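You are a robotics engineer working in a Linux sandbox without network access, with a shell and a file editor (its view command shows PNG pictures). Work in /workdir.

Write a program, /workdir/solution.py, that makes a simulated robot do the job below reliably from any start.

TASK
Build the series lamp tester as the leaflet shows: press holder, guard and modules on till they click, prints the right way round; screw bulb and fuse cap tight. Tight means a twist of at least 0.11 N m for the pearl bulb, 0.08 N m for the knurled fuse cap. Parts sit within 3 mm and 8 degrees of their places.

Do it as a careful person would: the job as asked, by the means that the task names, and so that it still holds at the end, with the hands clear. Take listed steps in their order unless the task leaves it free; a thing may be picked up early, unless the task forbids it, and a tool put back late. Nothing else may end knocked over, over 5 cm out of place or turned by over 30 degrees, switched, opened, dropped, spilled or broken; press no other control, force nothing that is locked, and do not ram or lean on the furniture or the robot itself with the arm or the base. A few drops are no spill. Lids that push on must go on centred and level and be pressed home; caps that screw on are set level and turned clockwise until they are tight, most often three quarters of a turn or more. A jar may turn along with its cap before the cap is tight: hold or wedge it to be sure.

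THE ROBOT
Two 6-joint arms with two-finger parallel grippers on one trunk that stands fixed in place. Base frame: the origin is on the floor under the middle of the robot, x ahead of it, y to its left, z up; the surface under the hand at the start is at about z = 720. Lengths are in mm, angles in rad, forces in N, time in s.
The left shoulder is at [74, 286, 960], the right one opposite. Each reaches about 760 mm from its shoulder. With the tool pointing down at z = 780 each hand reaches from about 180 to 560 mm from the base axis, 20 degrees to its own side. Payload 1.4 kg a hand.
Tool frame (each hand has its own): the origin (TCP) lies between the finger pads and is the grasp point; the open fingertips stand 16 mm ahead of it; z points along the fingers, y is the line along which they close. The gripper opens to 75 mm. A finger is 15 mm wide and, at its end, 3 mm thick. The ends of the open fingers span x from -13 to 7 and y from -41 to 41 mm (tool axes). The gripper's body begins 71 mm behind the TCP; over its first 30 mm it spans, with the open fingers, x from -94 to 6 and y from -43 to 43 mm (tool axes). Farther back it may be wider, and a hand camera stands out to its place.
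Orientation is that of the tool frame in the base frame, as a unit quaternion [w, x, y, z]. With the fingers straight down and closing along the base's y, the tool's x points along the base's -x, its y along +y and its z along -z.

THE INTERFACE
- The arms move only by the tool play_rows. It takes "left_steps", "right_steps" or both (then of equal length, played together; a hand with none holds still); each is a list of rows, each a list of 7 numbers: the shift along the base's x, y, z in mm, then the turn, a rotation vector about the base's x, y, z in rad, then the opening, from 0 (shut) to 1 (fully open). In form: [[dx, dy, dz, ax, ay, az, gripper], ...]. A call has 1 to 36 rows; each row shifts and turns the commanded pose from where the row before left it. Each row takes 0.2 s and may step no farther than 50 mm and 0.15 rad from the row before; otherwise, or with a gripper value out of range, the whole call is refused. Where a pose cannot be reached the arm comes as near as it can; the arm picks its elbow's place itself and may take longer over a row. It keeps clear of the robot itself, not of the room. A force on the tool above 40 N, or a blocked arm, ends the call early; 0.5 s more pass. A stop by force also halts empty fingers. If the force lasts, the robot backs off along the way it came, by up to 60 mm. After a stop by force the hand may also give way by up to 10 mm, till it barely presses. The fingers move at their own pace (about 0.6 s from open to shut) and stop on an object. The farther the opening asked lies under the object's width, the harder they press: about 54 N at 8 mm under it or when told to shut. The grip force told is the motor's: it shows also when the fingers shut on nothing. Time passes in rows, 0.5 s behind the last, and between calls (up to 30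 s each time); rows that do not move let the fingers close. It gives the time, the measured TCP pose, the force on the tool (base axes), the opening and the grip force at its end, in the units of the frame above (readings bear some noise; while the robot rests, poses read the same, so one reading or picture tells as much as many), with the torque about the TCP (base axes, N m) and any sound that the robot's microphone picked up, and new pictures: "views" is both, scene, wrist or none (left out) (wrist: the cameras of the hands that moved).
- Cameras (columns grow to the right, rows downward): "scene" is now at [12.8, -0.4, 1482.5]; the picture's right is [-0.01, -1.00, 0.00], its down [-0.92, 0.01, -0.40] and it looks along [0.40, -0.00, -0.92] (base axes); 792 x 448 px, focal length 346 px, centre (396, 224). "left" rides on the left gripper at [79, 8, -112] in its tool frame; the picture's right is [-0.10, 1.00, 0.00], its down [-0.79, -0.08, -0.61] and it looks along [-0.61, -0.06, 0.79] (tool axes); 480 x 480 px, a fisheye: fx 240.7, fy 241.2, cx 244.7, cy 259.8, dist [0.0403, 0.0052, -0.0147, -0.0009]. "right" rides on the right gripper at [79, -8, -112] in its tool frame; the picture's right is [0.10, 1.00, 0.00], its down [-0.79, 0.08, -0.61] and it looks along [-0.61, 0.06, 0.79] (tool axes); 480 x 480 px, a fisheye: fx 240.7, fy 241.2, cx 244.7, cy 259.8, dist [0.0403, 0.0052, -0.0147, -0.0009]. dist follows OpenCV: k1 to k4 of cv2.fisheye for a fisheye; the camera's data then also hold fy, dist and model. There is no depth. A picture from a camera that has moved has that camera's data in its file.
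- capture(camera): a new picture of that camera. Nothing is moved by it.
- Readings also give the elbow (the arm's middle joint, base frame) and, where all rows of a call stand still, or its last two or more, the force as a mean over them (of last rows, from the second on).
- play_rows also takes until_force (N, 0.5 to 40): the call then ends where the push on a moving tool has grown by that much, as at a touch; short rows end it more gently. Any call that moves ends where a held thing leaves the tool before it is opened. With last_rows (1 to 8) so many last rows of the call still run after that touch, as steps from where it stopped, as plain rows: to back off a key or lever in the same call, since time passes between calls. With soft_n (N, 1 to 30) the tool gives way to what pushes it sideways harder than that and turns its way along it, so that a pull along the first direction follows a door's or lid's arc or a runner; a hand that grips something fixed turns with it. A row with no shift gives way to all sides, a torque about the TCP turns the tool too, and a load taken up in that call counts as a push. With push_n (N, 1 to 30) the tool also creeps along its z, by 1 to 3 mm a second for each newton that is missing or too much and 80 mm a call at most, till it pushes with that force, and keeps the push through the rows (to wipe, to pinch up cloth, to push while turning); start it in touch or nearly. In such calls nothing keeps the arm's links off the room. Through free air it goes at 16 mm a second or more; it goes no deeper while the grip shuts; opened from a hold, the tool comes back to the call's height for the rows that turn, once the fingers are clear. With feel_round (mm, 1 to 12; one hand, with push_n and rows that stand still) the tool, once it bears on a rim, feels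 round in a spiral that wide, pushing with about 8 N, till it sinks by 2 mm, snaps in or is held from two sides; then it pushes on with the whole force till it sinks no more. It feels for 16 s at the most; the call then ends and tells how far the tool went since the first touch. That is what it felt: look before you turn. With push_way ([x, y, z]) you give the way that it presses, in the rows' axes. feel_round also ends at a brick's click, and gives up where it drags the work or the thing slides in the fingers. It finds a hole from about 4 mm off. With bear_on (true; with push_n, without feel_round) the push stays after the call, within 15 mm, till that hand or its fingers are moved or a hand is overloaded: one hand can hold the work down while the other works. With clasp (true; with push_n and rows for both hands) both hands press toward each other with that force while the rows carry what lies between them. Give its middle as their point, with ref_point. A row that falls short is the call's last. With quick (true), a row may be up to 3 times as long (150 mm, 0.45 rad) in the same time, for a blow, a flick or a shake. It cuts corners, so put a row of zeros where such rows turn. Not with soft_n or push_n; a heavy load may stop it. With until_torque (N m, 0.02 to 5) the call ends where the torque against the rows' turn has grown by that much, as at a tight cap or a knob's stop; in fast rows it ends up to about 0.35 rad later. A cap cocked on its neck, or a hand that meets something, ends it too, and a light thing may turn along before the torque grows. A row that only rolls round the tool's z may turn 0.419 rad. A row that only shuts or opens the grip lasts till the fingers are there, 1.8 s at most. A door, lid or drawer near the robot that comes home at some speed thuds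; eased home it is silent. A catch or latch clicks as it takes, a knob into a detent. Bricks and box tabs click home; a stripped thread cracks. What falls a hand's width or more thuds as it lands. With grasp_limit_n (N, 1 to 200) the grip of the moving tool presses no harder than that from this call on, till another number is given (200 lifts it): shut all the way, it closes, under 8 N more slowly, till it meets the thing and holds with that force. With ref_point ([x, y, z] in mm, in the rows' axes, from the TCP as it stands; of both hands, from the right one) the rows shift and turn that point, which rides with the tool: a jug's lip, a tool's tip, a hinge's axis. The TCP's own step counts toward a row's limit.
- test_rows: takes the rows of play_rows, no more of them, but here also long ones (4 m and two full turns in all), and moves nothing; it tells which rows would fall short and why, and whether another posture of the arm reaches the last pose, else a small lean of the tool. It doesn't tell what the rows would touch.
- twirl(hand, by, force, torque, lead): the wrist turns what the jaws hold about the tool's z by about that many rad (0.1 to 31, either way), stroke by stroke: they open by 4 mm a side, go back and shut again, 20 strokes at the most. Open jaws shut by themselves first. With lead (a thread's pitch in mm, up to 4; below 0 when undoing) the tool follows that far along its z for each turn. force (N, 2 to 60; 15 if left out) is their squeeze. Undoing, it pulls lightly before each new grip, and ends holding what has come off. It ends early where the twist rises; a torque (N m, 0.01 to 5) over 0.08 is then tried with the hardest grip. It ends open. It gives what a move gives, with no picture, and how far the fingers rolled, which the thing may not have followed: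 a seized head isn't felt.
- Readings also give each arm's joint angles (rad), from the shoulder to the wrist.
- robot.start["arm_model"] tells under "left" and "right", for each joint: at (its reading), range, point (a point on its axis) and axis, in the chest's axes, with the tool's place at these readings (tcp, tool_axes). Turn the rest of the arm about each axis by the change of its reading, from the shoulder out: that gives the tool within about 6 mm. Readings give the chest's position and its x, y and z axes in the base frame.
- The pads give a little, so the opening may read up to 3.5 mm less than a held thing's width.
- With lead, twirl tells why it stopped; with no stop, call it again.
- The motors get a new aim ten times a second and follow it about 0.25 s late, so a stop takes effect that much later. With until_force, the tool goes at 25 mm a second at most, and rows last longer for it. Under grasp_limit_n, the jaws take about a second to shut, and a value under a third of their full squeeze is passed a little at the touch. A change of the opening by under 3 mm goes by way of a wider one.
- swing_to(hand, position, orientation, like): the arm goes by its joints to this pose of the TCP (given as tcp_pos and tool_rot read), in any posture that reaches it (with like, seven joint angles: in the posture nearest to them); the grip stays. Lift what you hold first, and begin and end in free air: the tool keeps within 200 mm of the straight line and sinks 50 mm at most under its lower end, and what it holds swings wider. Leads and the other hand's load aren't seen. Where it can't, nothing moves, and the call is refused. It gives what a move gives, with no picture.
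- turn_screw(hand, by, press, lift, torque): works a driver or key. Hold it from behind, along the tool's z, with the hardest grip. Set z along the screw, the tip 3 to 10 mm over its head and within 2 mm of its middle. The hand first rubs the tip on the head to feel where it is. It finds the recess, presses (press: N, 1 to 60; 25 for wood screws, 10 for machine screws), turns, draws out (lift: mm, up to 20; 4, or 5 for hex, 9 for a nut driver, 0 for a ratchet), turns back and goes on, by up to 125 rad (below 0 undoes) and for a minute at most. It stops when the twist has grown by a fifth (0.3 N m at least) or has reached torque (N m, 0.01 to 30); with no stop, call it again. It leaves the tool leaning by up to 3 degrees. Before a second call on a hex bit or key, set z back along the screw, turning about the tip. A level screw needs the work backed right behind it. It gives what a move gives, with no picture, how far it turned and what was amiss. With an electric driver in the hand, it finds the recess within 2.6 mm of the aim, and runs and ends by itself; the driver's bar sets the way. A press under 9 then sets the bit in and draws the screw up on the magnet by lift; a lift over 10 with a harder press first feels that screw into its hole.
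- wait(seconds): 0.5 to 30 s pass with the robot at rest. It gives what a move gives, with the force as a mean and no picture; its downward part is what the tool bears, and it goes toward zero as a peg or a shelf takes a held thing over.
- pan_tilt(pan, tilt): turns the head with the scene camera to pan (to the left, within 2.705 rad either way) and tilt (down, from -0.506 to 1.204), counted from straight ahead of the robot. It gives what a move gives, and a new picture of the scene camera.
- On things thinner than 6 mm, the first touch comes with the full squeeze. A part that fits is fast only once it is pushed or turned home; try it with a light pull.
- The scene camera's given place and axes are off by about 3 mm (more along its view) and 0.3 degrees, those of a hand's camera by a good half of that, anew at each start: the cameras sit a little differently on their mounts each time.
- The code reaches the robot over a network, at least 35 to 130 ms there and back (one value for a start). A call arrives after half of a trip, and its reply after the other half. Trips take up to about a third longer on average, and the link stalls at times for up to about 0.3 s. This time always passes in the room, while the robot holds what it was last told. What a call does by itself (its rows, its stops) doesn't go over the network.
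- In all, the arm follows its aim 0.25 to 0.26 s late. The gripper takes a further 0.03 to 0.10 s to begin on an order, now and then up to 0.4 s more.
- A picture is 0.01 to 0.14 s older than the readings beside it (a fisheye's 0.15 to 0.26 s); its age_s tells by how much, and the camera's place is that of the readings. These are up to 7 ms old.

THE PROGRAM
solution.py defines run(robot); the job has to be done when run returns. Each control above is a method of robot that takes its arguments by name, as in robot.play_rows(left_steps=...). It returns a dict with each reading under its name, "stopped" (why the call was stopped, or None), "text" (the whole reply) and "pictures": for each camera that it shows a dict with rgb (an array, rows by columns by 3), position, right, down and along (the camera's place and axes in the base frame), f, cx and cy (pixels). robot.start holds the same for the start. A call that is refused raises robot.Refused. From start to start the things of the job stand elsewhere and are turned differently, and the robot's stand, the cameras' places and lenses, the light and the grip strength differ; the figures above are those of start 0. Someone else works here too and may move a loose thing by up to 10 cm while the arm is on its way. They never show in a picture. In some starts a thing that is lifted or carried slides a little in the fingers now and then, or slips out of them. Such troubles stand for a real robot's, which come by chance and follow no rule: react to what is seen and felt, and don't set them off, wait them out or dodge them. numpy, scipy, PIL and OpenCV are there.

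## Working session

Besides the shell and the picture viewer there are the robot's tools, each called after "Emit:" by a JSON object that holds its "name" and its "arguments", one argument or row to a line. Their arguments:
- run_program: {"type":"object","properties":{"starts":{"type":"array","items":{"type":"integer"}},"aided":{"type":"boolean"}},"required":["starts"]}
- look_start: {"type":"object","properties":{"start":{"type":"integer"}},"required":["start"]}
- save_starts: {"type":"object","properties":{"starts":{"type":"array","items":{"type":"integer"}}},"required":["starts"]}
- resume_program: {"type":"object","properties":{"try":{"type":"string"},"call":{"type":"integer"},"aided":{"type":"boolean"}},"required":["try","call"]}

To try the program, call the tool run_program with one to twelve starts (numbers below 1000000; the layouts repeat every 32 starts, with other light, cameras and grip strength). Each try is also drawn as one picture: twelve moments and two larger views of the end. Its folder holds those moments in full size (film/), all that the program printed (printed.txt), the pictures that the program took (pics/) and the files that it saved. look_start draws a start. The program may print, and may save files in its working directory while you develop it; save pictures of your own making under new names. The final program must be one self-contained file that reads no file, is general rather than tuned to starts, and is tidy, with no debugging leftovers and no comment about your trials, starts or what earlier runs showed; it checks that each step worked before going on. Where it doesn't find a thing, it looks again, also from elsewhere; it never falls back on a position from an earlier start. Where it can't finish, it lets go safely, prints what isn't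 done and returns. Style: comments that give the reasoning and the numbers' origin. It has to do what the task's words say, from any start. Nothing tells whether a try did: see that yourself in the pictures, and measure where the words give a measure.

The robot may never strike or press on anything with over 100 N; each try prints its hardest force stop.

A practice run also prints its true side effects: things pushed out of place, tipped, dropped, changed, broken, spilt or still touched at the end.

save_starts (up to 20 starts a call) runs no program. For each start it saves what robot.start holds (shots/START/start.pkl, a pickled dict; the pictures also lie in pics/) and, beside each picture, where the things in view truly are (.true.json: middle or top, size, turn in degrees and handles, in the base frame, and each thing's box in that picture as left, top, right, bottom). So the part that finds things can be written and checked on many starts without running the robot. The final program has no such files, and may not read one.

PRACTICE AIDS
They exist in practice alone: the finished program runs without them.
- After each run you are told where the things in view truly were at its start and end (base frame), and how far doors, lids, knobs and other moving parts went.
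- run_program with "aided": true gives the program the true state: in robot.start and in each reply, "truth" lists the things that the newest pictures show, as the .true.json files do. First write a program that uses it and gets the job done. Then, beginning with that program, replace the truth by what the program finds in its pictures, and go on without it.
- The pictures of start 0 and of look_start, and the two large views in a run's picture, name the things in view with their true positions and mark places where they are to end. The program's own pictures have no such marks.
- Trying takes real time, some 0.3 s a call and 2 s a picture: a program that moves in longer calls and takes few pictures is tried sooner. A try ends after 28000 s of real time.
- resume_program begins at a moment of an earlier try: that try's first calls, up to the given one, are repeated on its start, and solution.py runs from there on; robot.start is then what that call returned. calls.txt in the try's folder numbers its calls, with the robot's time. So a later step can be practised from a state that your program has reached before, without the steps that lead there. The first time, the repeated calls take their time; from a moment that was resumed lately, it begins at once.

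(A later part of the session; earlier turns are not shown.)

Emit:
{"name": "run_program", "arguments": {
  "starts": [302,321,356,391,426,467,504,541]
}}

```text
start 302: the program ran to its end; ended at 1032 s after 431 calls; force stops 0; side effects: none; picture: runs/032_start302/film.png
truly, at the start (base frame, mm): beige fuse middle [385.0, -183.0, 739.0], turned -93.0 degrees; voltmeter middle [327.0, -81.0, 737.0], turned 69.0 degrees; switch module middle [487.0, -193.0, 754.0], turned -93.0 degrees; outlet module middle [393.0, -273.0, 751.0], turned -93.0 degrees; lamp holder middle [324.0, 439.0, 773.0], turned -94.0 degrees; pearl bulb middle [340.0, 210.0, 757.0], turned 160.0 degrees; bulb guard middle [411.0, 393.0, 794.0], turned -94.0 degrees; module pad middle [440.0, -236.0, 728.0], turned -93.0 degrees; tester case middle [465.0, 0.0, 750.0], turned -90.0 degrees; lamp parts pad middle [366.0, 396.0, 732.0], turned -94.0 degrees; lamp tester leaflet middle [758.0, 59.0, 853.0], turned -98.0 degrees
truly, at the end (base frame, mm): voltmeter middle [495.0, -22.0, 765.0], turned -90.0 degrees; switch module middle [432.0, 2.0, 766.0], turned -91.0 degrees; outlet module middle [431.0, -65.0, 764.0], turned -90.0 degrees; knurled fuse cap middle [497.0, -88.0, 785.0], turned 86.0 degrees; lamp holder middle [477.0, 68.0, 781.0], turned -62.0 degrees; pearl bulb middle [477.0, 68.0, 823.0], turned 39.0 degrees; bulb guard middle [477.0, 68.0, 826.0], turned -89.0 degrees; lamp parts pad middle [366.0, 396.0, 732.0], turned -94.0 degrees; module pad middle [440.0, -236.0, 728.0], turned -93.0 degrees
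the voltmeter is fitted
the switch is fitted
the outlet is fitted
the fuse is fitted
the fuse cap is tight at 0.19 N m
the fuse cap is fitted
the lamp holder is fitted
the bulb is tight at 0.40 N m
the bulb is fitted
the guard slipped out of the fingers; looking again
the guard is fitted
the lamp tester is built

start 321: the program ran to its end; ended at 859 s after 351 calls; force stops 0; side effects: none; picture: runs/032_start321/film.png
truly, at the start (base frame, mm): beige fuse middle [409.0, -284.0, 739.0], turned -84.0 degrees; voltmeter middle [526.0, -357.0, 753.0], turned -84.0 degrees; switch module middle [512.0, -278.0, 754.0], turned -84.0 degrees; outlet module middle [432.0, -372.0, 751.0], turned -84.0 degrees; knurled fuse cap middle [322.0, -188.0, 731.0], turned -133.0 degrees; lamp holder middle [359.0, 316.0, 773.0], turned -82.0 degrees; pearl bulb middle [464.0, 106.0, 757.0], turned -117.0 degrees; bulb guard middle [454.0, 290.0, 794.0], turned -82.0 degrees; lamp parts pad middle [409.0, 283.0, 732.0], turned -82.0 degrees; module pad middle [473.0, -328.0, 728.0], turned -84.0 degrees; tester case middle [465.0, -100.0, 750.0], turned -90.0 degrees
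truly, at the end (base frame, mm): voltmeter middle [495.0, -122.0, 765.0], turned -90.0 degrees; switch module middle [432.0, -98.0, 766.0], turned -90.0 degrees; outlet module middle [432.0, -166.0, 764.0], turned -90.0 degrees; knurled fuse cap middle [499.0, -188.0, 785.0], turned -115.0 degrees; lamp holder middle [477.0, -32.0, 781.0], turned -67.0 degrees; pearl bulb middle [477.0, -32.0, 823.0], turned 93.0 degrees; bulb guard middle [477.0, -32.0, 826.0], turned -82.0 degrees; lamp parts pad middle [409.0, 283.0, 732.0], turned -82.0 degrees; module pad middle [472.0, -328.0, 728.0], turned -84.0 degrees; tester case middle [465.0, -100.0, 750.0], turned -90.0 degrees
the voltmeter is fitted
the switch is fitted
the outlet is fitted
the fuse is fitted
the fuse cap is tight at 0.24 N m
the fuse cap is fitted
the lamp holder is fitted
the bulb is tight at 0.32 N m
the bulb is fitted
the guard is fitted
the lamp tester is built

start 356: the program ran to its end; ended at 752 s after 315 calls; force stops 0; side effects: none; picture: runs/032_start356/film.png
truly, at the start (base frame, mm): beige fuse middle [396.0, -180.0, 739.0], turned -102.0 degrees; voltmeter middle [485.0, -285.0, 753.0], turned -102.0 degrees; switch module middle [496.0, -206.0, 754.0], turned -102.0 degrees; outlet module middle [391.0, -271.0, 751.0], turned -102.0 degrees; knurled fuse cap middle [594.0, -85.0, 731.0], turned -177.0 degrees; lamp holder middle [436.0, 362.0, 773.0], turned -95.0 degrees; pearl bulb middle [312.0, 295.0, 757.0], turned -99.0 degrees; bulb guard middle [522.0, 313.0, 794.0], turned -95.0 degrees; module pad middle [443.0, -241.0, 728.0], turned -102.0 degrees; tester case middle [465.0, 0.0, 750.0], turned -90.0 degrees; lamp parts pad middle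 [477.0, 318.0, 732.0], turned -95.0 degrees
truly, at the end (base frame, mm): voltmeter middle [495.0, -22.0, 765.0], turned -90.0 degrees; switch module middle [432.0, 2.0, 766.0], turned -90.0 degrees; outlet module middle [432.0, -66.0, 764.0], turned -90.0 degrees; knurled fuse cap middle [498.0, -88.0, 785.0], turned 166.0 degrees; lamp holder middle [477.0, 68.0, 781.0], turned -6.0 degrees; pearl bulb middle [477.0, 68.0, 823.0], turned -39.0 degrees; bulb guard middle [477.0, 68.0, 826.0], turned 174.0 degrees; lamp parts pad middle [477.0, 318.0, 732.0], turned -95.0 degrees; module pad middle [443.0, -241.0, 728.0], turned -102.0 degrees
the voltmeter is fitted
the switch is fitted
the outlet is fitted
the fuse is fitted
the fuse cap is tight at 0.30 N m
the fuse cap is fitted
the lamp holder is fitted
the bulb is tight at 0.49 N m
the bulb is fitted
the guard is fitted
the lamp tester is built

start 391: the program ran to its end; ended at 922 s after 372 calls; force stops 0; side effects: none; picture: runs/032_start391/film.png
truly, at the start (base frame, mm): voltmeter middle [402.0, -128.0, 737.0], turned 109.0 degrees; switch module middle [565.0, -205.0, 754.0], turned -90.0 degrees; outlet module middle [475.0, -290.0, 751.0], turned -90.0 degrees; knurled fuse cap middle [379.0, -203.0, 731.0], turned 167.0 degrees; lamp holder middle [486.0, 435.0, 773.0], turned -76.0 degrees; pearl bulb middle [598.0, 177.0, 757.0], turned -56.0 degrees; bulb guard middle [582.0, 418.0, 794.0], turned -76.0 degrees; module pad middle [520.0, -250.0, 728.0], turned -90.0 degrees; tester case middle [515.0, 0.0, 750.0], turned -90.0 degrees
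truly, at the end (base frame, mm): voltmeter middle [545.0, -22.0, 765.0], turned -90.0 degrees; switch module middle [482.0, 2.0, 766.0], turned -90.0 degrees; outlet module middle [482.0, -66.0, 763.0], turned 90.0 degrees; knurled fuse cap middle [548.0, -88.0, 785.0], turned -104.0 degrees; lamp holder middle [527.0, 68.0, 781.0], turned -76.0 degrees; pearl bulb middle [527.0, 68.0, 823.0], turned 110.0 degrees; bulb guard middle [527.0, 68.0, 826.0], turned -72.0 degrees; lamp parts pad middle [539.0, 407.0, 732.0], turned -76.0 degrees; module pad middle [520.0, -250.0, 728.0], turned -90.0 degrees
the voltmeter is fitted
the switch is fitted
the outlet is fitted
the fuse is fitted
the fuse cap is tight at 0.34 N m
the fuse cap is fitted
the lamp holder is fitted
the bulb is not where it was; looking again
no grip gets the bulb home from where it is; looking again
the bulb is tight at 0.27 N m
the bulb is fitted
the guard is fitted
the lamp tester is built

start 426: the program ran to its end; ended at 806 s after 322 calls; force stops 0; side effects: none; picture: runs/032_start426/film.png
truly, at the start (base frame, mm): beige fuse middle [456.0, -209.0, 739.0], turned -88.0 degrees; voltmeter middle [567.0, -291.0, 753.0], turned -88.0 degrees; switch module middle [559.0, -211.0, 754.0], turned -88.0 degrees; outlet module middle [368.0, -263.0, 735.0], turned -44.0 degrees; knurled fuse cap middle [377.0, 24.0, 731.0], turned 35.0 degrees; lamp holder middle [481.0, 339.0, 773.0], turned -82.0 degrees; pearl bulb middle [383.0, 297.0, 757.0], turned -27.0 degrees; bulb guard middle [576.0, 312.0, 794.0], turned -82.0 degrees; tester case middle [515.0, 0.0, 750.0], turned -90.0 degrees; lamp parts pad middle [531.0, 306.0, 732.0], turned -82.0 degrees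; module pad middle [516.0, -257.0, 728.0], turned -88.0 degrees
truly, at the end (base frame, mm): voltmeter middle [545.0, -22.0, 765.0], turned -90.0 degrees; switch module middle [482.0, 2.0, 766.0], turned -90.0 degrees; outlet module middle [482.0, -66.0, 764.0], turned 90.0 degrees; knurled fuse cap middle [548.0, -88.0, 785.0], turned -26.0 degrees; lamp holder middle [527.0, 68.0, 781.0], turned -67.0 degrees; pearl bulb middle [527.0, 68.0, 823.0], turned 18.0 degrees; bulb guard middle [527.0, 68.0, 826.0], turned -159.0 degrees; lamp parts pad middle [531.0, 306.0, 732.0], turned -82.0 degrees; module pad middle [515.0, -257.0, 728.0], turned -88.0 degrees
the voltmeter is fitted
the switch is fitted
the outlet is fitted
the fuse is fitted
the fuse cap is tight at 0.36 N m
the fuse cap is fitted
the lamp holder is fitted
the bulb is tight at 0.33 N m
the bulb is fitted
the guard is fitted
the lamp tester is built

start 467: the program ran to its end; ended at 876 s after 359 calls; force stops 0; side effects: none; picture: runs/032_start467/film.png
truly, at the start (base frame, mm): voltmeter middle [317.0, -114.0, 737.0], turned 81.0 degrees; switch module middle [533.0, -177.0, 754.0], turned -112.0 degrees; outlet module middle [418.0, -222.0, 751.0], turned -112.0 degrees; knurled fuse cap middle [570.0, 98.0, 731.0], turned 36.0 degrees; lamp holder middle [410.0, 457.0, 773.0], turned -84.0 degrees; pearl bulb middle [436.0, 284.0, 757.0], turned -120.0 degrees; bulb guard middle [503.0, 426.0, 794.0], turned -84.0 degrees; tester case middle [465.0, 50.0, 750.0], turned -90.0 degrees; lamp parts pad middle [458.0, 421.0, 732.0], turned -84.0 degrees; module pad middle [475.0, -202.0, 728.0], turned -112.0 degrees
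truly, at the end (base frame, mm): voltmeter middle [495.0, 28.0, 765.0], turned -90.0 degrees; switch module middle [432.0, 52.0, 766.0], turned -90.0 degrees; outlet module middle [432.0, -16.0, 763.0], turned -90.0 degrees; knurled fuse cap middle [498.0, -38.0, 785.0], turned 20.0 degrees; lamp holder middle [477.0, 118.0, 781.0], turned -25.0 degrees; pearl bulb middle [477.0, 118.0, 823.0], turned 74.0 degrees; bulb guard middle [477.0, 118.0, 826.0], turned -175.0 degrees; lamp parts pad middle [458.0, 421.0, 732.0], turned -84.0 degrees; module pad middle [475.0, -202.0, 728.0], turned -112.0 degrees; tester case middle [465.0, 50.0, 750.0], turned -90.0 degrees
the voltmeter is fitted
the switch is fitted
the outlet is fitted
the fuse is fitted
the fuse cap is tight at 0.21 N m
the fuse cap is fitted
the lamp holder is fitted
the bulb is tight at 0.47 N m
the bulb is fitted
the guard is fitted
the lamp tester is built

start 504: the program ran to its end; ended at 852 s after 337 calls; force stops 0; side effects: none; picture: runs/032_start504/film.png
truly, at the start (base frame, mm): beige fuse middle [414.0, -175.0, 739.0], turned -92.0 degrees; voltmeter middle [329.0, -108.0, 737.0], turned 54.0 degrees; switch module middle [517.0, -185.0, 754.0], turned -92.0 degrees; outlet module middle [318.0, -248.0, 735.0], turned 2.0 degrees; knurled fuse cap middle [348.0, -38.0, 731.0], turned -37.0 degrees; lamp holder middle [366.0, 414.0, 773.0], turned -76.0 degrees; pearl bulb middle [256.0, 192.0, 757.0], turned -115.0 degrees; bulb guard middle [463.0, 397.0, 794.0], turned -76.0 degrees; tester case middle [465.0, 0.0, 750.0], turned -90.0 degrees; module pad middle [470.0, -228.0, 728.0], turned -92.0 degrees; lamp parts pad middle [419.0, 386.0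, 732.0], turned -76.0 degrees; lamp tester leaflet middle [710.0, 92.0, 853.0], turned -97.0 degrees
truly, at the end (base frame, mm): voltmeter middle [495.0, -22.0, 765.0], turned -90.0 degrees; switch module middle [432.0, 2.0, 766.0], turned -90.0 degrees; outlet module middle [432.0, -67.0, 764.0], turned 90.0 degrees; knurled fuse cap middle [498.0, -88.0, 785.0], turned -96.0 degrees; lamp holder middle [477.0, 68.0, 781.0], turned 164.0 degrees; pearl bulb middle [477.0, 68.0, 823.0], turned -40.0 degrees; bulb guard middle [477.0, 68.0, 826.0], turned -167.0 degrees; lamp parts pad middle [419.0, 386.0, 732.0], turned -76.0 degrees; module pad middle [470.0, -228.0, 728.0], turned -92.0 degrees
the voltmeter is fitted
the switch is fitted
the outlet is fitted
the fuse is fitted
the fuse cap is tight at 0.22 N m
the fuse cap is fitted
the lamp holder is fitted
the bulb is tight at 0.39 N m
the bulb is fitted
the guard is fitted
the lamp tester is built

start 541: the program ran to its end; ended at 901 s after 365 calls; force stops 0; side effects: none; picture: runs/032_start541/film.png
truly, at the start (base frame, mm): beige fuse middle [453.0, -249.0, 739.0], turned -86.0 degrees; voltmeter middle [566.0, -327.0, 753.0], turned -86.0 degrees; switch module middle [556.0, -248.0, 754.0], turned -86.0 degrees; outlet module middle [471.0, -338.0, 751.0], turned -86.0 degrees; knurled fuse cap middle [621.0, -47.0, 731.0], turned 134.0 degrees; lamp holder middle [385.0, 389.0, 773.0], turned -97.0 degrees; pearl bulb middle [629.0, 103.0, 757.0], turned 79.0 degrees; bulb guard middle [470.0, 339.0, 794.0], turned -97.0 degrees; lamp parts pad middle [425.0, 344.0, 732.0], turned -97.0 degrees; module pad middle [514.0, -296.0, 728.0], turned -86.0 degrees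; tester case middle [515.0, -50.0, 750.0], turned -90.0 degrees
truly, at the end (base frame, mm): voltmeter middle [545.0, -72.0, 765.0], turned -90.0 degrees; switch module middle [482.0, -48.0, 766.0], turned -90.0 degrees; outlet module middle [481.0, -116.0, 764.0], turned 90.0 degrees; knurled fuse cap middle [547.0, -138.0, 785.0], turned 134.0 degrees; lamp holder middle [527.0, 18.0, 781.0], turned -81.0 degrees; pearl bulb middle [527.0, 18.0, 823.0], turned -101.0 degrees; bulb guard middle [527.0, 18.0, 826.0], turned 172.0 degrees; lamp parts pad middle [425.0, 344.0, 732.0], turned -97.0 degrees; module pad middle [514.0, -296.0, 728.0], turned -86.0 degrees
the voltmeter is fitted
the switch is fitted
the outlet is fitted
the fuse is not in its mouth; looking again
the fuse is fitted
the fuse cap is tight at 0.30 N m
the fuse cap is fitted
the lamp holder is fitted
the bulb is tight at 0.53 N m
the bulb is fitted
the guard is fitted
the lamp tester is built
```

```bash
cd /workdir; cat dev/w1.py
```

```text
import cv2,numpy as np,sys
run=sys.argv[1]; ims=[]
for n in sys.argv[2:]:
    im=cv2.imread(f'/workdir/runs/{run}/pics/{n}.png'); c=im[180:290,190:300]
    c=cv2.resize((255*(c/255.)**.7).astype(np.uint8),None,fx=2.9,fy=2.9,interpolation=cv2.INTER_CUBIC); cv2.putText(c,n,(4,16),0,.55,(0,0,255),1); ims.append(c)
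while len(ims)%4: ims.append(0*ims[0])
cv2.imwrite('/workdir/v/a.png',np.vstack([np.hstack(ims[i:i+4]) for i in range(0,len(ims),4)]))
```

Emit:
{"name": "run_program", "arguments": {
  "starts": [578,613,652,686,721,758,795,831]
}}

```text
start 578: the program ran to its end; ended at 776 s after 321 calls; force stops 0; side effects: none; picture: runs/033_start578/film.png
truly, at the start (base frame, mm): beige fuse middle [379.0, -138.0, 739.0], turned -84.0 degrees; voltmeter middle [496.0, -210.0, 753.0], turned -84.0 degrees; switch module middle [482.0, -131.0, 754.0], turned -84.0 degrees; outlet module middle [402.0, -226.0, 751.0], turned -84.0 degrees; knurled fuse cap middle [336.0, -44.0, 731.0], turned -116.0 degrees; lamp holder middle [367.0, 423.0, 773.0], turned -70.0 degrees; pearl bulb middle [354.0, 233.0, 757.0], turned -175.0 degrees; bulb guard middle [465.0, 416.0, 794.0], turned -70.0 degrees; module pad middle [442.0, -181.0, 728.0], turned -84.0 degrees; tester case middle [465.0, 50.0, 750.0], turned -90.0 degrees; lamp parts pad middle [423.0, 401.0, 732.0], turned -70.0 degrees
truly, at the end (base frame, mm): voltmeter middle [495.0, 28.0, 765.0], turned -90.0 degrees; switch module middle [432.0, 52.0, 766.0], turned -90.0 degrees; outlet module middle [432.0, -16.0, 764.0], turned -90.0 degrees; knurled fuse cap middle [498.0, -38.0, 785.0], turned -177.0 degrees; lamp holder middle [477.0, 118.0, 781.0], turned 89.0 degrees; pearl bulb middle [477.0, 118.0, 823.0], turned -86.0 degrees; bulb guard middle [477.0, 118.0, 826.0], turned -147.0 degrees; lamp parts pad middle [423.0, 401.0, 732.0], turned -70.0 degrees; module pad middle [442.0, -181.0, 728.0], turned -84.0 degrees; tester case middle [465.0, 50.0, 750.0], turned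 -90.0 degrees
the voltmeter is fitted
the switch is fitted
the outlet is fitted
the fuse is fitted
the fuse cap is tight at 0.23 N m
the fuse cap is fitted
the lamp holder is fitted
the bulb is tight at 0.38 N m
the bulb is fitted
the guard is fitted
the lamp tester is built

start 613: the program ran to its end; ended at 791 s after 331 calls; force stops 0; side effects: none; picture: runs/033_start613/film.png
truly, at the start (base frame, mm): beige fuse middle [408.0, -221.0, 739.0], turned -103.0 degrees; voltmeter middle [495.0, -328.0, 753.0], turned -103.0 degrees; switch module middle [508.0, -248.0, 754.0], turned -103.0 degrees; outlet module middle [401.0, -312.0, 751.0], turned -103.0 degrees; knurled fuse cap middle [371.0, 26.0, 731.0], turned 44.0 degrees; lamp holder middle [450.0, 323.0, 773.0], turned -104.0 degrees; pearl bulb middle [574.0, 77.0, 757.0], turned 100.0 degrees; bulb guard middle [528.0, 262.0, 794.0], turned -104.0 degrees; module pad middle [454.0, -283.0, 728.0], turned -103.0 degrees; tester case middle [465.0, -50.0, 750.0], turned -90.0 degrees; lamp parts pad middle [484.0, 273.0, 732.0], turned -104.0 degrees
truly, at the end (base frame, mm): voltmeter middle [495.0, -72.0, 765.0], turned -90.0 degrees; switch module middle [432.0, -48.0, 766.0], turned -90.0 degrees; outlet module middle [432.0, -116.0, 764.0], turned -90.0 degrees; knurled fuse cap middle [498.0, -138.0, 785.0], turned 15.0 degrees; lamp holder middle [477.0, 18.0, 781.0], turned 167.0 degrees; pearl bulb middle [477.0, 18.0, 823.0], turned -81.0 degrees; bulb guard middle [477.0, 18.0, 826.0], turned -178.0 degrees; module pad middle [454.0, -283.0, 728.0], turned -103.0 degrees; lamp parts pad middle [484.0, 273.0, 732.0], turned -104.0 degrees; tester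 case middle [465.0, -50.0, 750.0], turned -90.0 degrees
the voltmeter is fitted
the switch is fitted
the outlet is fitted
the fuse is fitted
the fuse cap is tight at 0.23 N m
the fuse cap is fitted
the lamp holder is fitted
the bulb is tight at 0.42 N m
the bulb is fitted
the guard is fitted
the lamp tester is built

start 652: the program ran to its end; ended at 775 s after 320 calls; force stops 0; side effects: none; picture: runs/033_start652/film.png
truly, at the start (base frame, mm): beige fuse middle [399.0, -226.0, 739.0], turned -89.0 degrees; voltmeter middle [508.0, -309.0, 753.0], turned -89.0 degrees; switch module middle [502.0, -229.0, 754.0], turned -89.0 degrees; outlet module middle [414.0, -315.0, 751.0], turned -89.0 degrees; knurled fuse cap middle [354.0, -128.0, 731.0], turned 70.0 degrees; lamp holder middle [437.0, 300.0, 773.0], turned -92.0 degrees; pearl bulb middle [336.0, 219.0, 757.0], turned 41.0 degrees; bulb guard middle [526.0, 258.0, 794.0], turned -92.0 degrees; tester case middle [465.0, -50.0, 750.0], turned -90.0 degrees; module pad middle [458.0, -275.0, 728.0], turned -89.0 degrees; lamp parts pad middle [481.0, 259.0, 732.0], turned -92.0 degrees
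truly, at the end (base frame, mm): voltmeter middle [495.0, -72.0, 765.0], turned -90.0 degrees; switch module middle [432.0, -48.0, 766.0], turned -90.0 degrees; outlet module middle [432.0, -116.0, 764.0], turned -90.0 degrees; knurled fuse cap middle [498.0, -138.0, 785.0], turned 76.0 degrees; lamp holder middle [477.0, 18.0, 781.0], turned 178.0 degrees; pearl bulb middle [477.0, 18.0, 823.0], turned 131.0 degrees; bulb guard middle [477.0, 18.0, 826.0], turned -169.0 degrees; module pad middle [458.0, -275.0, 728.0], turned -89.0 degrees; lamp parts pad middle [481.0, 259.0, 732.0], turned -92.0 degrees; tester case middle [465.0, -50.0, 750.0], turned -90.0 degrees
the voltmeter is fitted
the switch is fitted
the outlet is fitted
the fuse is fitted
the fuse cap is tight at 0.25 N m
the fuse cap is fitted
the lamp holder is fitted
the bulb is tight at 0.29 N m
the bulb is fitted
the guard is fitted
the lamp tester is built

start 686: the program ran to its end; ended at 762 s after 321 calls; force stops 0; side effects: none; picture: runs/033_start686/film.png
truly, at the start (base frame, mm): beige fuse middle [385.0, -183.0, 739.0], turned -93.0 degrees; voltmeter middle [327.0, -81.0, 737.0], turned 69.0 degrees; switch module middle [487.0, -193.0, 754.0], turned -93.0 degrees; outlet module middle [393.0, -273.0, 751.0], turned -93.0 degrees; knurled fuse cap middle [578.0, 36.0, 731.0], turned 86.0 degrees; lamp holder middle [324.0, 439.0, 773.0], turned -94.0 degrees; pearl bulb middle [340.0, 210.0, 757.0], turned 160.0 degrees; bulb guard middle [411.0, 393.0, 794.0], turned -94.0 degrees; tester case middle [465.0, 0.0, 750.0], turned -90.0 degrees; module pad middle [440.0, -236.0, 728.0], turned -93.0 degrees; lamp parts pad middle [366.0, 396.0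, 732.0], turned -94.0 degrees
truly, at the end (base frame, mm): voltmeter middle [495.0, -22.0, 765.0], turned -90.0 degrees; switch module middle [432.0, 2.0, 766.0], turned -90.0 degrees; outlet module middle [432.0, -66.0, 764.0], turned -90.0 degrees; knurled fuse cap middle [498.0, -88.0, 785.0], turned 87.0 degrees; lamp holder middle [477.0, 68.0, 781.0], turned -64.0 degrees; pearl bulb middle [477.0, 68.0, 823.0], turned 39.0 degrees; bulb guard middle [477.0, 68.0, 826.0], turned 148.0 degrees; lamp parts pad middle [366.0, 396.0, 732.0], turned -94.0 degrees; module pad middle [440.0, -236.0, 728.0], turned -93.0 degrees
the voltmeter is fitted
the switch is fitted
the outlet is fitted
the fuse is fitted
the fuse cap is tight at 0.21 N m
the fuse cap is fitted
the lamp holder is fitted
the bulb is tight at 0.51 N m
the bulb is fitted
the guard is fitted
the lamp tester is built

start 721: the program ran to its end; ended at 878 s after 375 calls; force stops 0; side effects: none; picture: runs/033_start721/film.png
truly, at the start (base frame, mm): beige fuse middle [393.0, -192.0, 739.0], turned -81.0 degrees; voltmeter middle [513.0, -259.0, 753.0], turned -81.0 degrees; switch module middle [495.0, -180.0, 754.0], turned -81.0 degrees; outlet module middle [420.0, -279.0, 751.0], turned -81.0 degrees; knurled fuse cap middle [560.0, 47.0, 731.0], turned -169.0 degrees; lamp holder middle [409.0, 433.0, 773.0], turned -93.0 degrees; pearl bulb middle [486.0, 229.0, 757.0], turned -139.0 degrees; bulb guard middle [497.0, 388.0, 794.0], turned -93.0 degrees; tester case middle [465.0, 0.0, 750.0], turned -90.0 degrees; module pad middle [458.0, -232.0, 728.0], turned -81.0 degrees; lamp parts pad middle [452.0, 391.0, 732.0], turned -93.0 degrees
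truly, at the end (base frame, mm): voltmeter middle [495.0, -22.0, 765.0], turned -90.0 degrees; switch module middle [432.0, 2.0, 766.0], turned -90.0 degrees; outlet module middle [432.0, -66.0, 764.0], turned -90.0 degrees; knurled fuse cap middle [498.0, -88.0, 785.0], turned 147.0 degrees; lamp holder middle [477.0, 68.0, 781.0], turned 10.0 degrees; pearl bulb middle [477.0, 68.0, 823.0], turned 41.0 degrees; bulb guard middle [477.0, 68.0, 826.0], turned 161.0 degrees; lamp parts pad middle [452.0, 391.0, 732.0], turned -93.0 degrees; module pad middle [458.0, -232.0, 728.0], turned -80.0 degrees
the voltmeter is fitted
the switch is fitted
the outlet is fitted
the fuse is fitted
the fuse cap is tight at 0.26 N m
the fuse cap is fitted
the lamp holder slipped out of the fingers; looking again
the lamp holder is fitted
the bulb is tight at 0.36 N m
the bulb is fitted
the guard is fitted
the lamp tester is built

start 758: the program ran to its end; ended at 853 s after 345 calls; force stops 0; side effects: none; picture: runs/033_start758/film.png
truly, at the start (base frame, mm): beige fuse middle [403.0, -154.0, 739.0], turned -78.0 degrees; voltmeter middle [526.0, -215.0, 753.0], turned -78.0 degrees; switch module middle [504.0, -138.0, 754.0], turned -78.0 degrees; outlet module middle [324.0, -224.0, 735.0], turned -107.0 degrees; lamp holder middle [367.0, 484.0, 773.0], turned -114.0 degrees; pearl bulb middle [358.0, 235.0, 757.0], turned -150.0 degrees; bulb guard middle [433.0, 410.0, 794.0], turned -114.0 degrees; tester case middle [465.0, 50.0, 750.0], turned -90.0 degrees; module pad middle [470.0, -191.0, 728.0], turned -78.0 degrees; lamp parts pad middle [392.0, 429.0, 732.0], turned -114.0 degrees
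truly, at the end (base frame, mm): voltmeter middle [495.0, 28.0, 765.0], turned -90.0 degrees; switch module middle [432.0, 52.0, 766.0], turned -90.0 degrees; outlet module middle [432.0, -16.0, 764.0], turned -90.0 degrees; knurled fuse cap middle [497.0, -38.0, 785.0], turned -14.0 degrees; lamp holder middle [477.0, 118.0, 781.0], turned -55.0 degrees; pearl bulb middle [477.0, 118.0, 823.0], turned 105.0 degrees; bulb guard middle [477.0, 118.0, 826.0], turned -114.0 degrees; lamp parts pad middle [392.0, 429.0, 732.0], turned -114.0 degrees; module pad middle [470.0, -191.0, 728.0], turned -78.0 degrees; tester case middle [465.0, 50.0, 750.0], turned -90.0 degrees
the voltmeter is fitted
the switch is fitted
the outlet is fitted
the fuse is fitted
the fuse cap is tight at 0.30 N m
the fuse cap is fitted
the lamp holder is fitted
the bulb is tight at 0.57 N m
the bulb is fitted
the guard is fitted
the lamp tester is built

start 795: the program ran to its end; ended at 844 s after 345 calls; force stops 0; side effects: none; picture: runs/033_start795/film.png
truly, at the start (base frame, mm): beige fuse middle [464.0, -280.0, 739.0], turned -96.0 degrees; voltmeter middle [367.0, -241.0, 737.0], turned 5.0 degrees; switch module middle [566.0, -296.0, 754.0], turned -96.0 degrees; outlet module middle [467.0, -371.0, 751.0], turned -96.0 degrees; knurled fuse cap middle [664.0, -136.0, 731.0], turned 113.0 degrees; lamp holder middle [411.0, 315.0, 773.0], turned -106.0 degrees; pearl bulb middle [645.0, -11.0, 757.0], turned 63.0 degrees; bulb guard middle [486.0, 251.0, 794.0], turned -106.0 degrees; lamp parts pad middle [443.0, 264.0, 732.0], turned -106.0 degrees; module pad middle [516.0, -336.0, 728.0], turned -96.0 degrees; tester case middle [515.0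, -100.0, 750.0], turned -90.0 degrees
truly, at the end (base frame, mm): voltmeter middle [545.0, -122.0, 765.0], turned -90.0 degrees; switch module middle [482.0, -98.0, 766.0], turned -90.0 degrees; outlet module middle [482.0, -166.0, 764.0], turned -90.0 degrees; knurled fuse cap middle [548.0, -188.0, 785.0], turned 115.0 degrees; lamp holder middle [527.0, -32.0, 781.0], turned -75.0 degrees; pearl bulb middle [527.0, -32.0, 823.0], turned -117.0 degrees; bulb guard middle [527.0, -32.0, 826.0], turned -68.0 degrees; lamp parts pad middle [443.0, 264.0, 732.0], turned -106.0 degrees; module pad middle [516.0, -336.0, 728.0], turned -96.0 degrees; tester case middle [515.0, -100.0, 750.0], turned -90.0 degrees
the voltmeter is fitted
the switch is fitted
the outlet is fitted
the fuse is fitted
the fuse cap is tight at 0.35 N m
the fuse cap is fitted
the lamp holder is fitted
the bulb is tight at 0.31 N m
the bulb is fitted
the guard is fitted
the lamp tester is built

start 831: the program ran to its end; ended at 955 s after 391 calls; force stops 0; side effects: none; picture: runs/033_start831/film.png
truly, at the start (base frame, mm): voltmeter middle [517.0, -258.0, 753.0], turned -105.0 degrees; switch module middle [533.0, -179.0, 754.0], turned -105.0 degrees; outlet module middle [424.0, -238.0, 751.0], turned -105.0 degrees; knurled fuse cap middle [357.0, -40.0, 731.0], turned 7.0 degrees; lamp holder middle [350.0, 446.0, 773.0], turned -81.0 degrees; pearl bulb middle [563.0, 248.0, 757.0], turned -165.0 degrees; bulb guard middle [445.0, 421.0, 794.0], turned -81.0 degrees; lamp parts pad middle [400.0, 414.0, 732.0], turned -81.0 degrees; module pad middle [478.0, -211.0, 728.0], turned -105.0 degrees; tester case middle [465.0, 50.0, 750.0],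 turned -90.0 degrees
truly, at the end (base frame, mm): voltmeter middle [495.0, 28.0, 765.0], turned -90.0 degrees; switch module middle [432.0, 52.0, 766.0], turned -90.0 degrees; outlet module middle [432.0, -16.0, 764.0], turned -90.0 degrees; knurled fuse cap middle [498.0, -38.0, 785.0], turned 80.0 degrees; lamp holder middle [477.0, 118.0, 781.0], turned -80.0 degrees; pearl bulb middle [477.0, 118.0, 823.0], turned 164.0 degrees; bulb guard middle [477.0, 118.0, 826.0], turned -80.0 degrees; lamp parts pad middle [400.0, 414.0, 732.0], turned -81.0 degrees; module pad middle [478.0, -211.0, 728.0], turned -105.0 degrees; tester case middle [465.0, 50.0, 750.0], turned -90.0 degrees
the voltmeter is fitted
the switch is fitted
the outlet is fitted
the fuse is fitted
the fuse cap is tight at 0.41 N m
the fuse cap is fitted
the lamp holder is fitted
the bulb is tight at 0.25 N m
the bulb is fitted
the guard is fitted
the lamp tester is built
```

```bash
cd /workdir; cmp solution.py dev/final_032.py && echo unchanged; ls runs/032_start541/pics | grep png | tr '\n' ' '; echo; ls runs/033_start721/film; python3 - <<'E'
import cv2,glob,numpy as np,os
fs=sorted(glob.glob('/workdir/runs/032_start541/pics/*.png'))
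fs=[f for f in fs if 'scene' not in f][26:68]
ims=[]
for f in fs:
    c=cv2.resize(cv2.imread(f)[110:330,135:355][::-1,::-1].copy(),(200,200)); cv2.putText(c,os.path.basename(f)[:-4],(3,14),0,.5,(0,0,255),1); ims.append(c)
while len(ims)%7: ims.append(0*ims[0])
cv2.imwrite('/workdir/v/a.png',np.vstack([np.hstack(ims[i:i+7]) for i in range(0,len(ims),7)]))
E
```

```text
unchanged
000_left.png 000_right.png 000_scene.png 002_left.png 004_right.png 008_left.png 011_left.png 013_left.png 016_left.png 020_right.png 022_right.png 025_right.png 027_right.png 032_right.png 036_right.png 041_right.png 042_right.png 050_right.png 053_right.png 055_right.png 063_right.png 064_right.png 066_right.png 070_right.png 075_right.png 082_right.png 091_right.png 094_right.png 097_right.png 104_right.png 111_right.png 115_right.png 124_right.png 126_right.png 130_right.png 136_right.png 143_right.png 149_right.png 150_right.png 156_right.png 162_right.png 166_left.png 168_left.png 170_left.png 172_left.png 176_right.png 178_right.png 179_right.png 181_right.png 183_right.png 188_right.png 189_right.png 191_right.png 194_right.png 202_right.png 209_right.png 214_right.png 224_right.png 227_right.png 282_right.png 286_left.png 289_left.png 294_left.png 299_left.png 307_left.png 309_left.png 312_left.png 313_left.png 322_left.png 328_left.png 338_left.png 340_left.png 393_left.png 396_left.png 399_left.png 403_left.png 404_left.png 409_left.png 415_left.png 
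00_0s.png
01_40s.png
02_76s.png
03_110s.png
04_156s.png
05_196s.png
06_276s.png
07_345s.png
08_481s.png
09_685s.png
10_764s.png
11_878s.png
```

View /workdir/v/a.png

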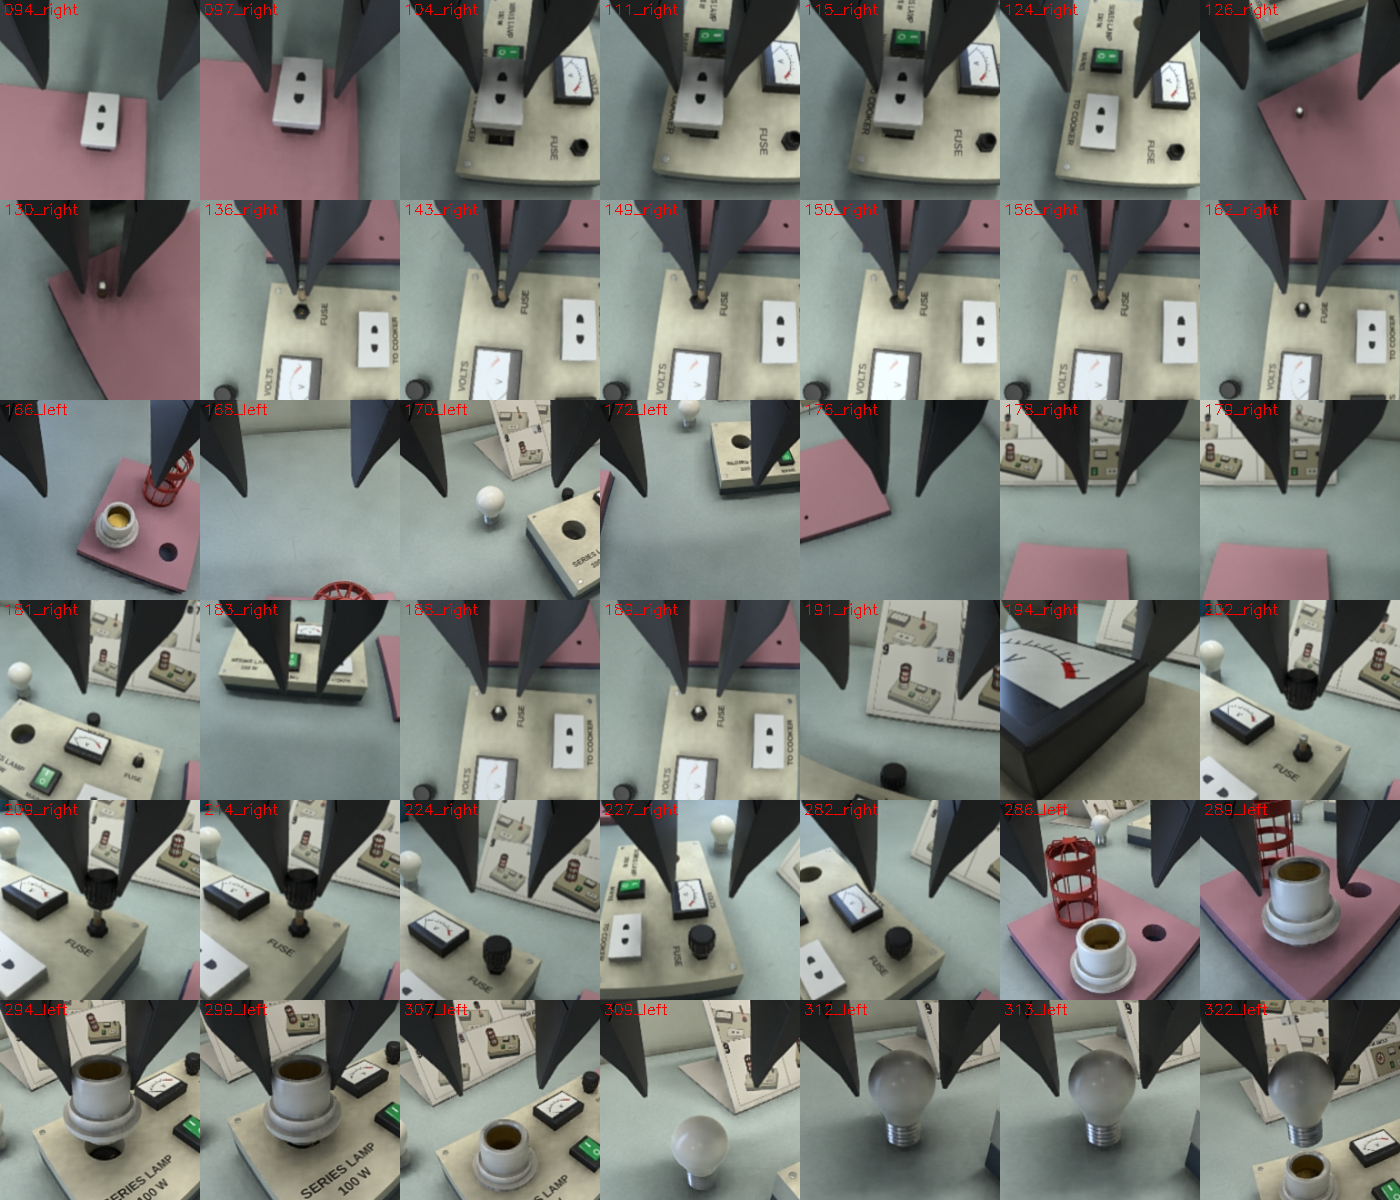

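View /workdir/runs/033_start721/film.png

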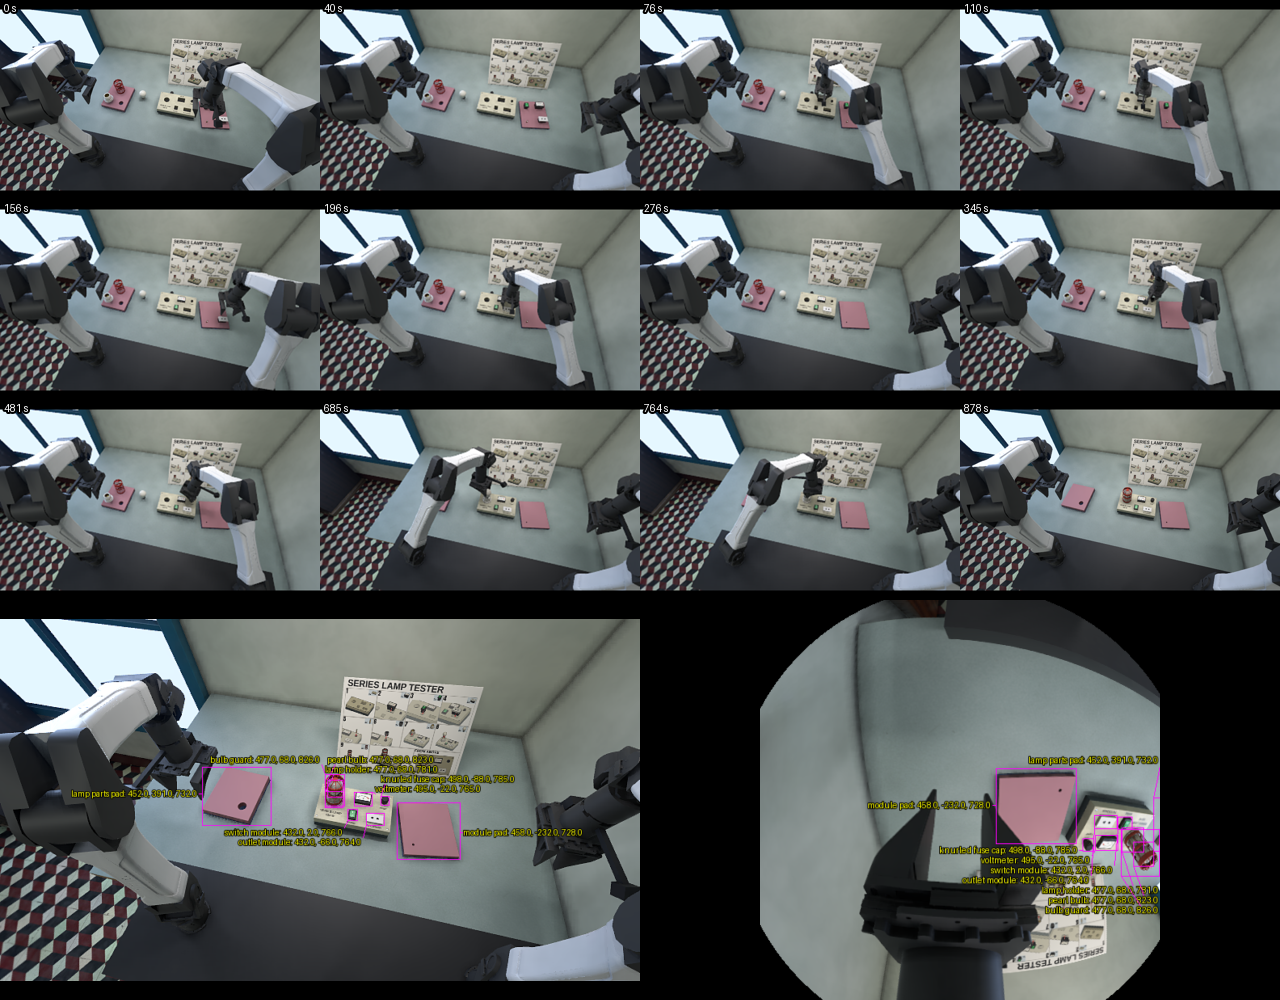

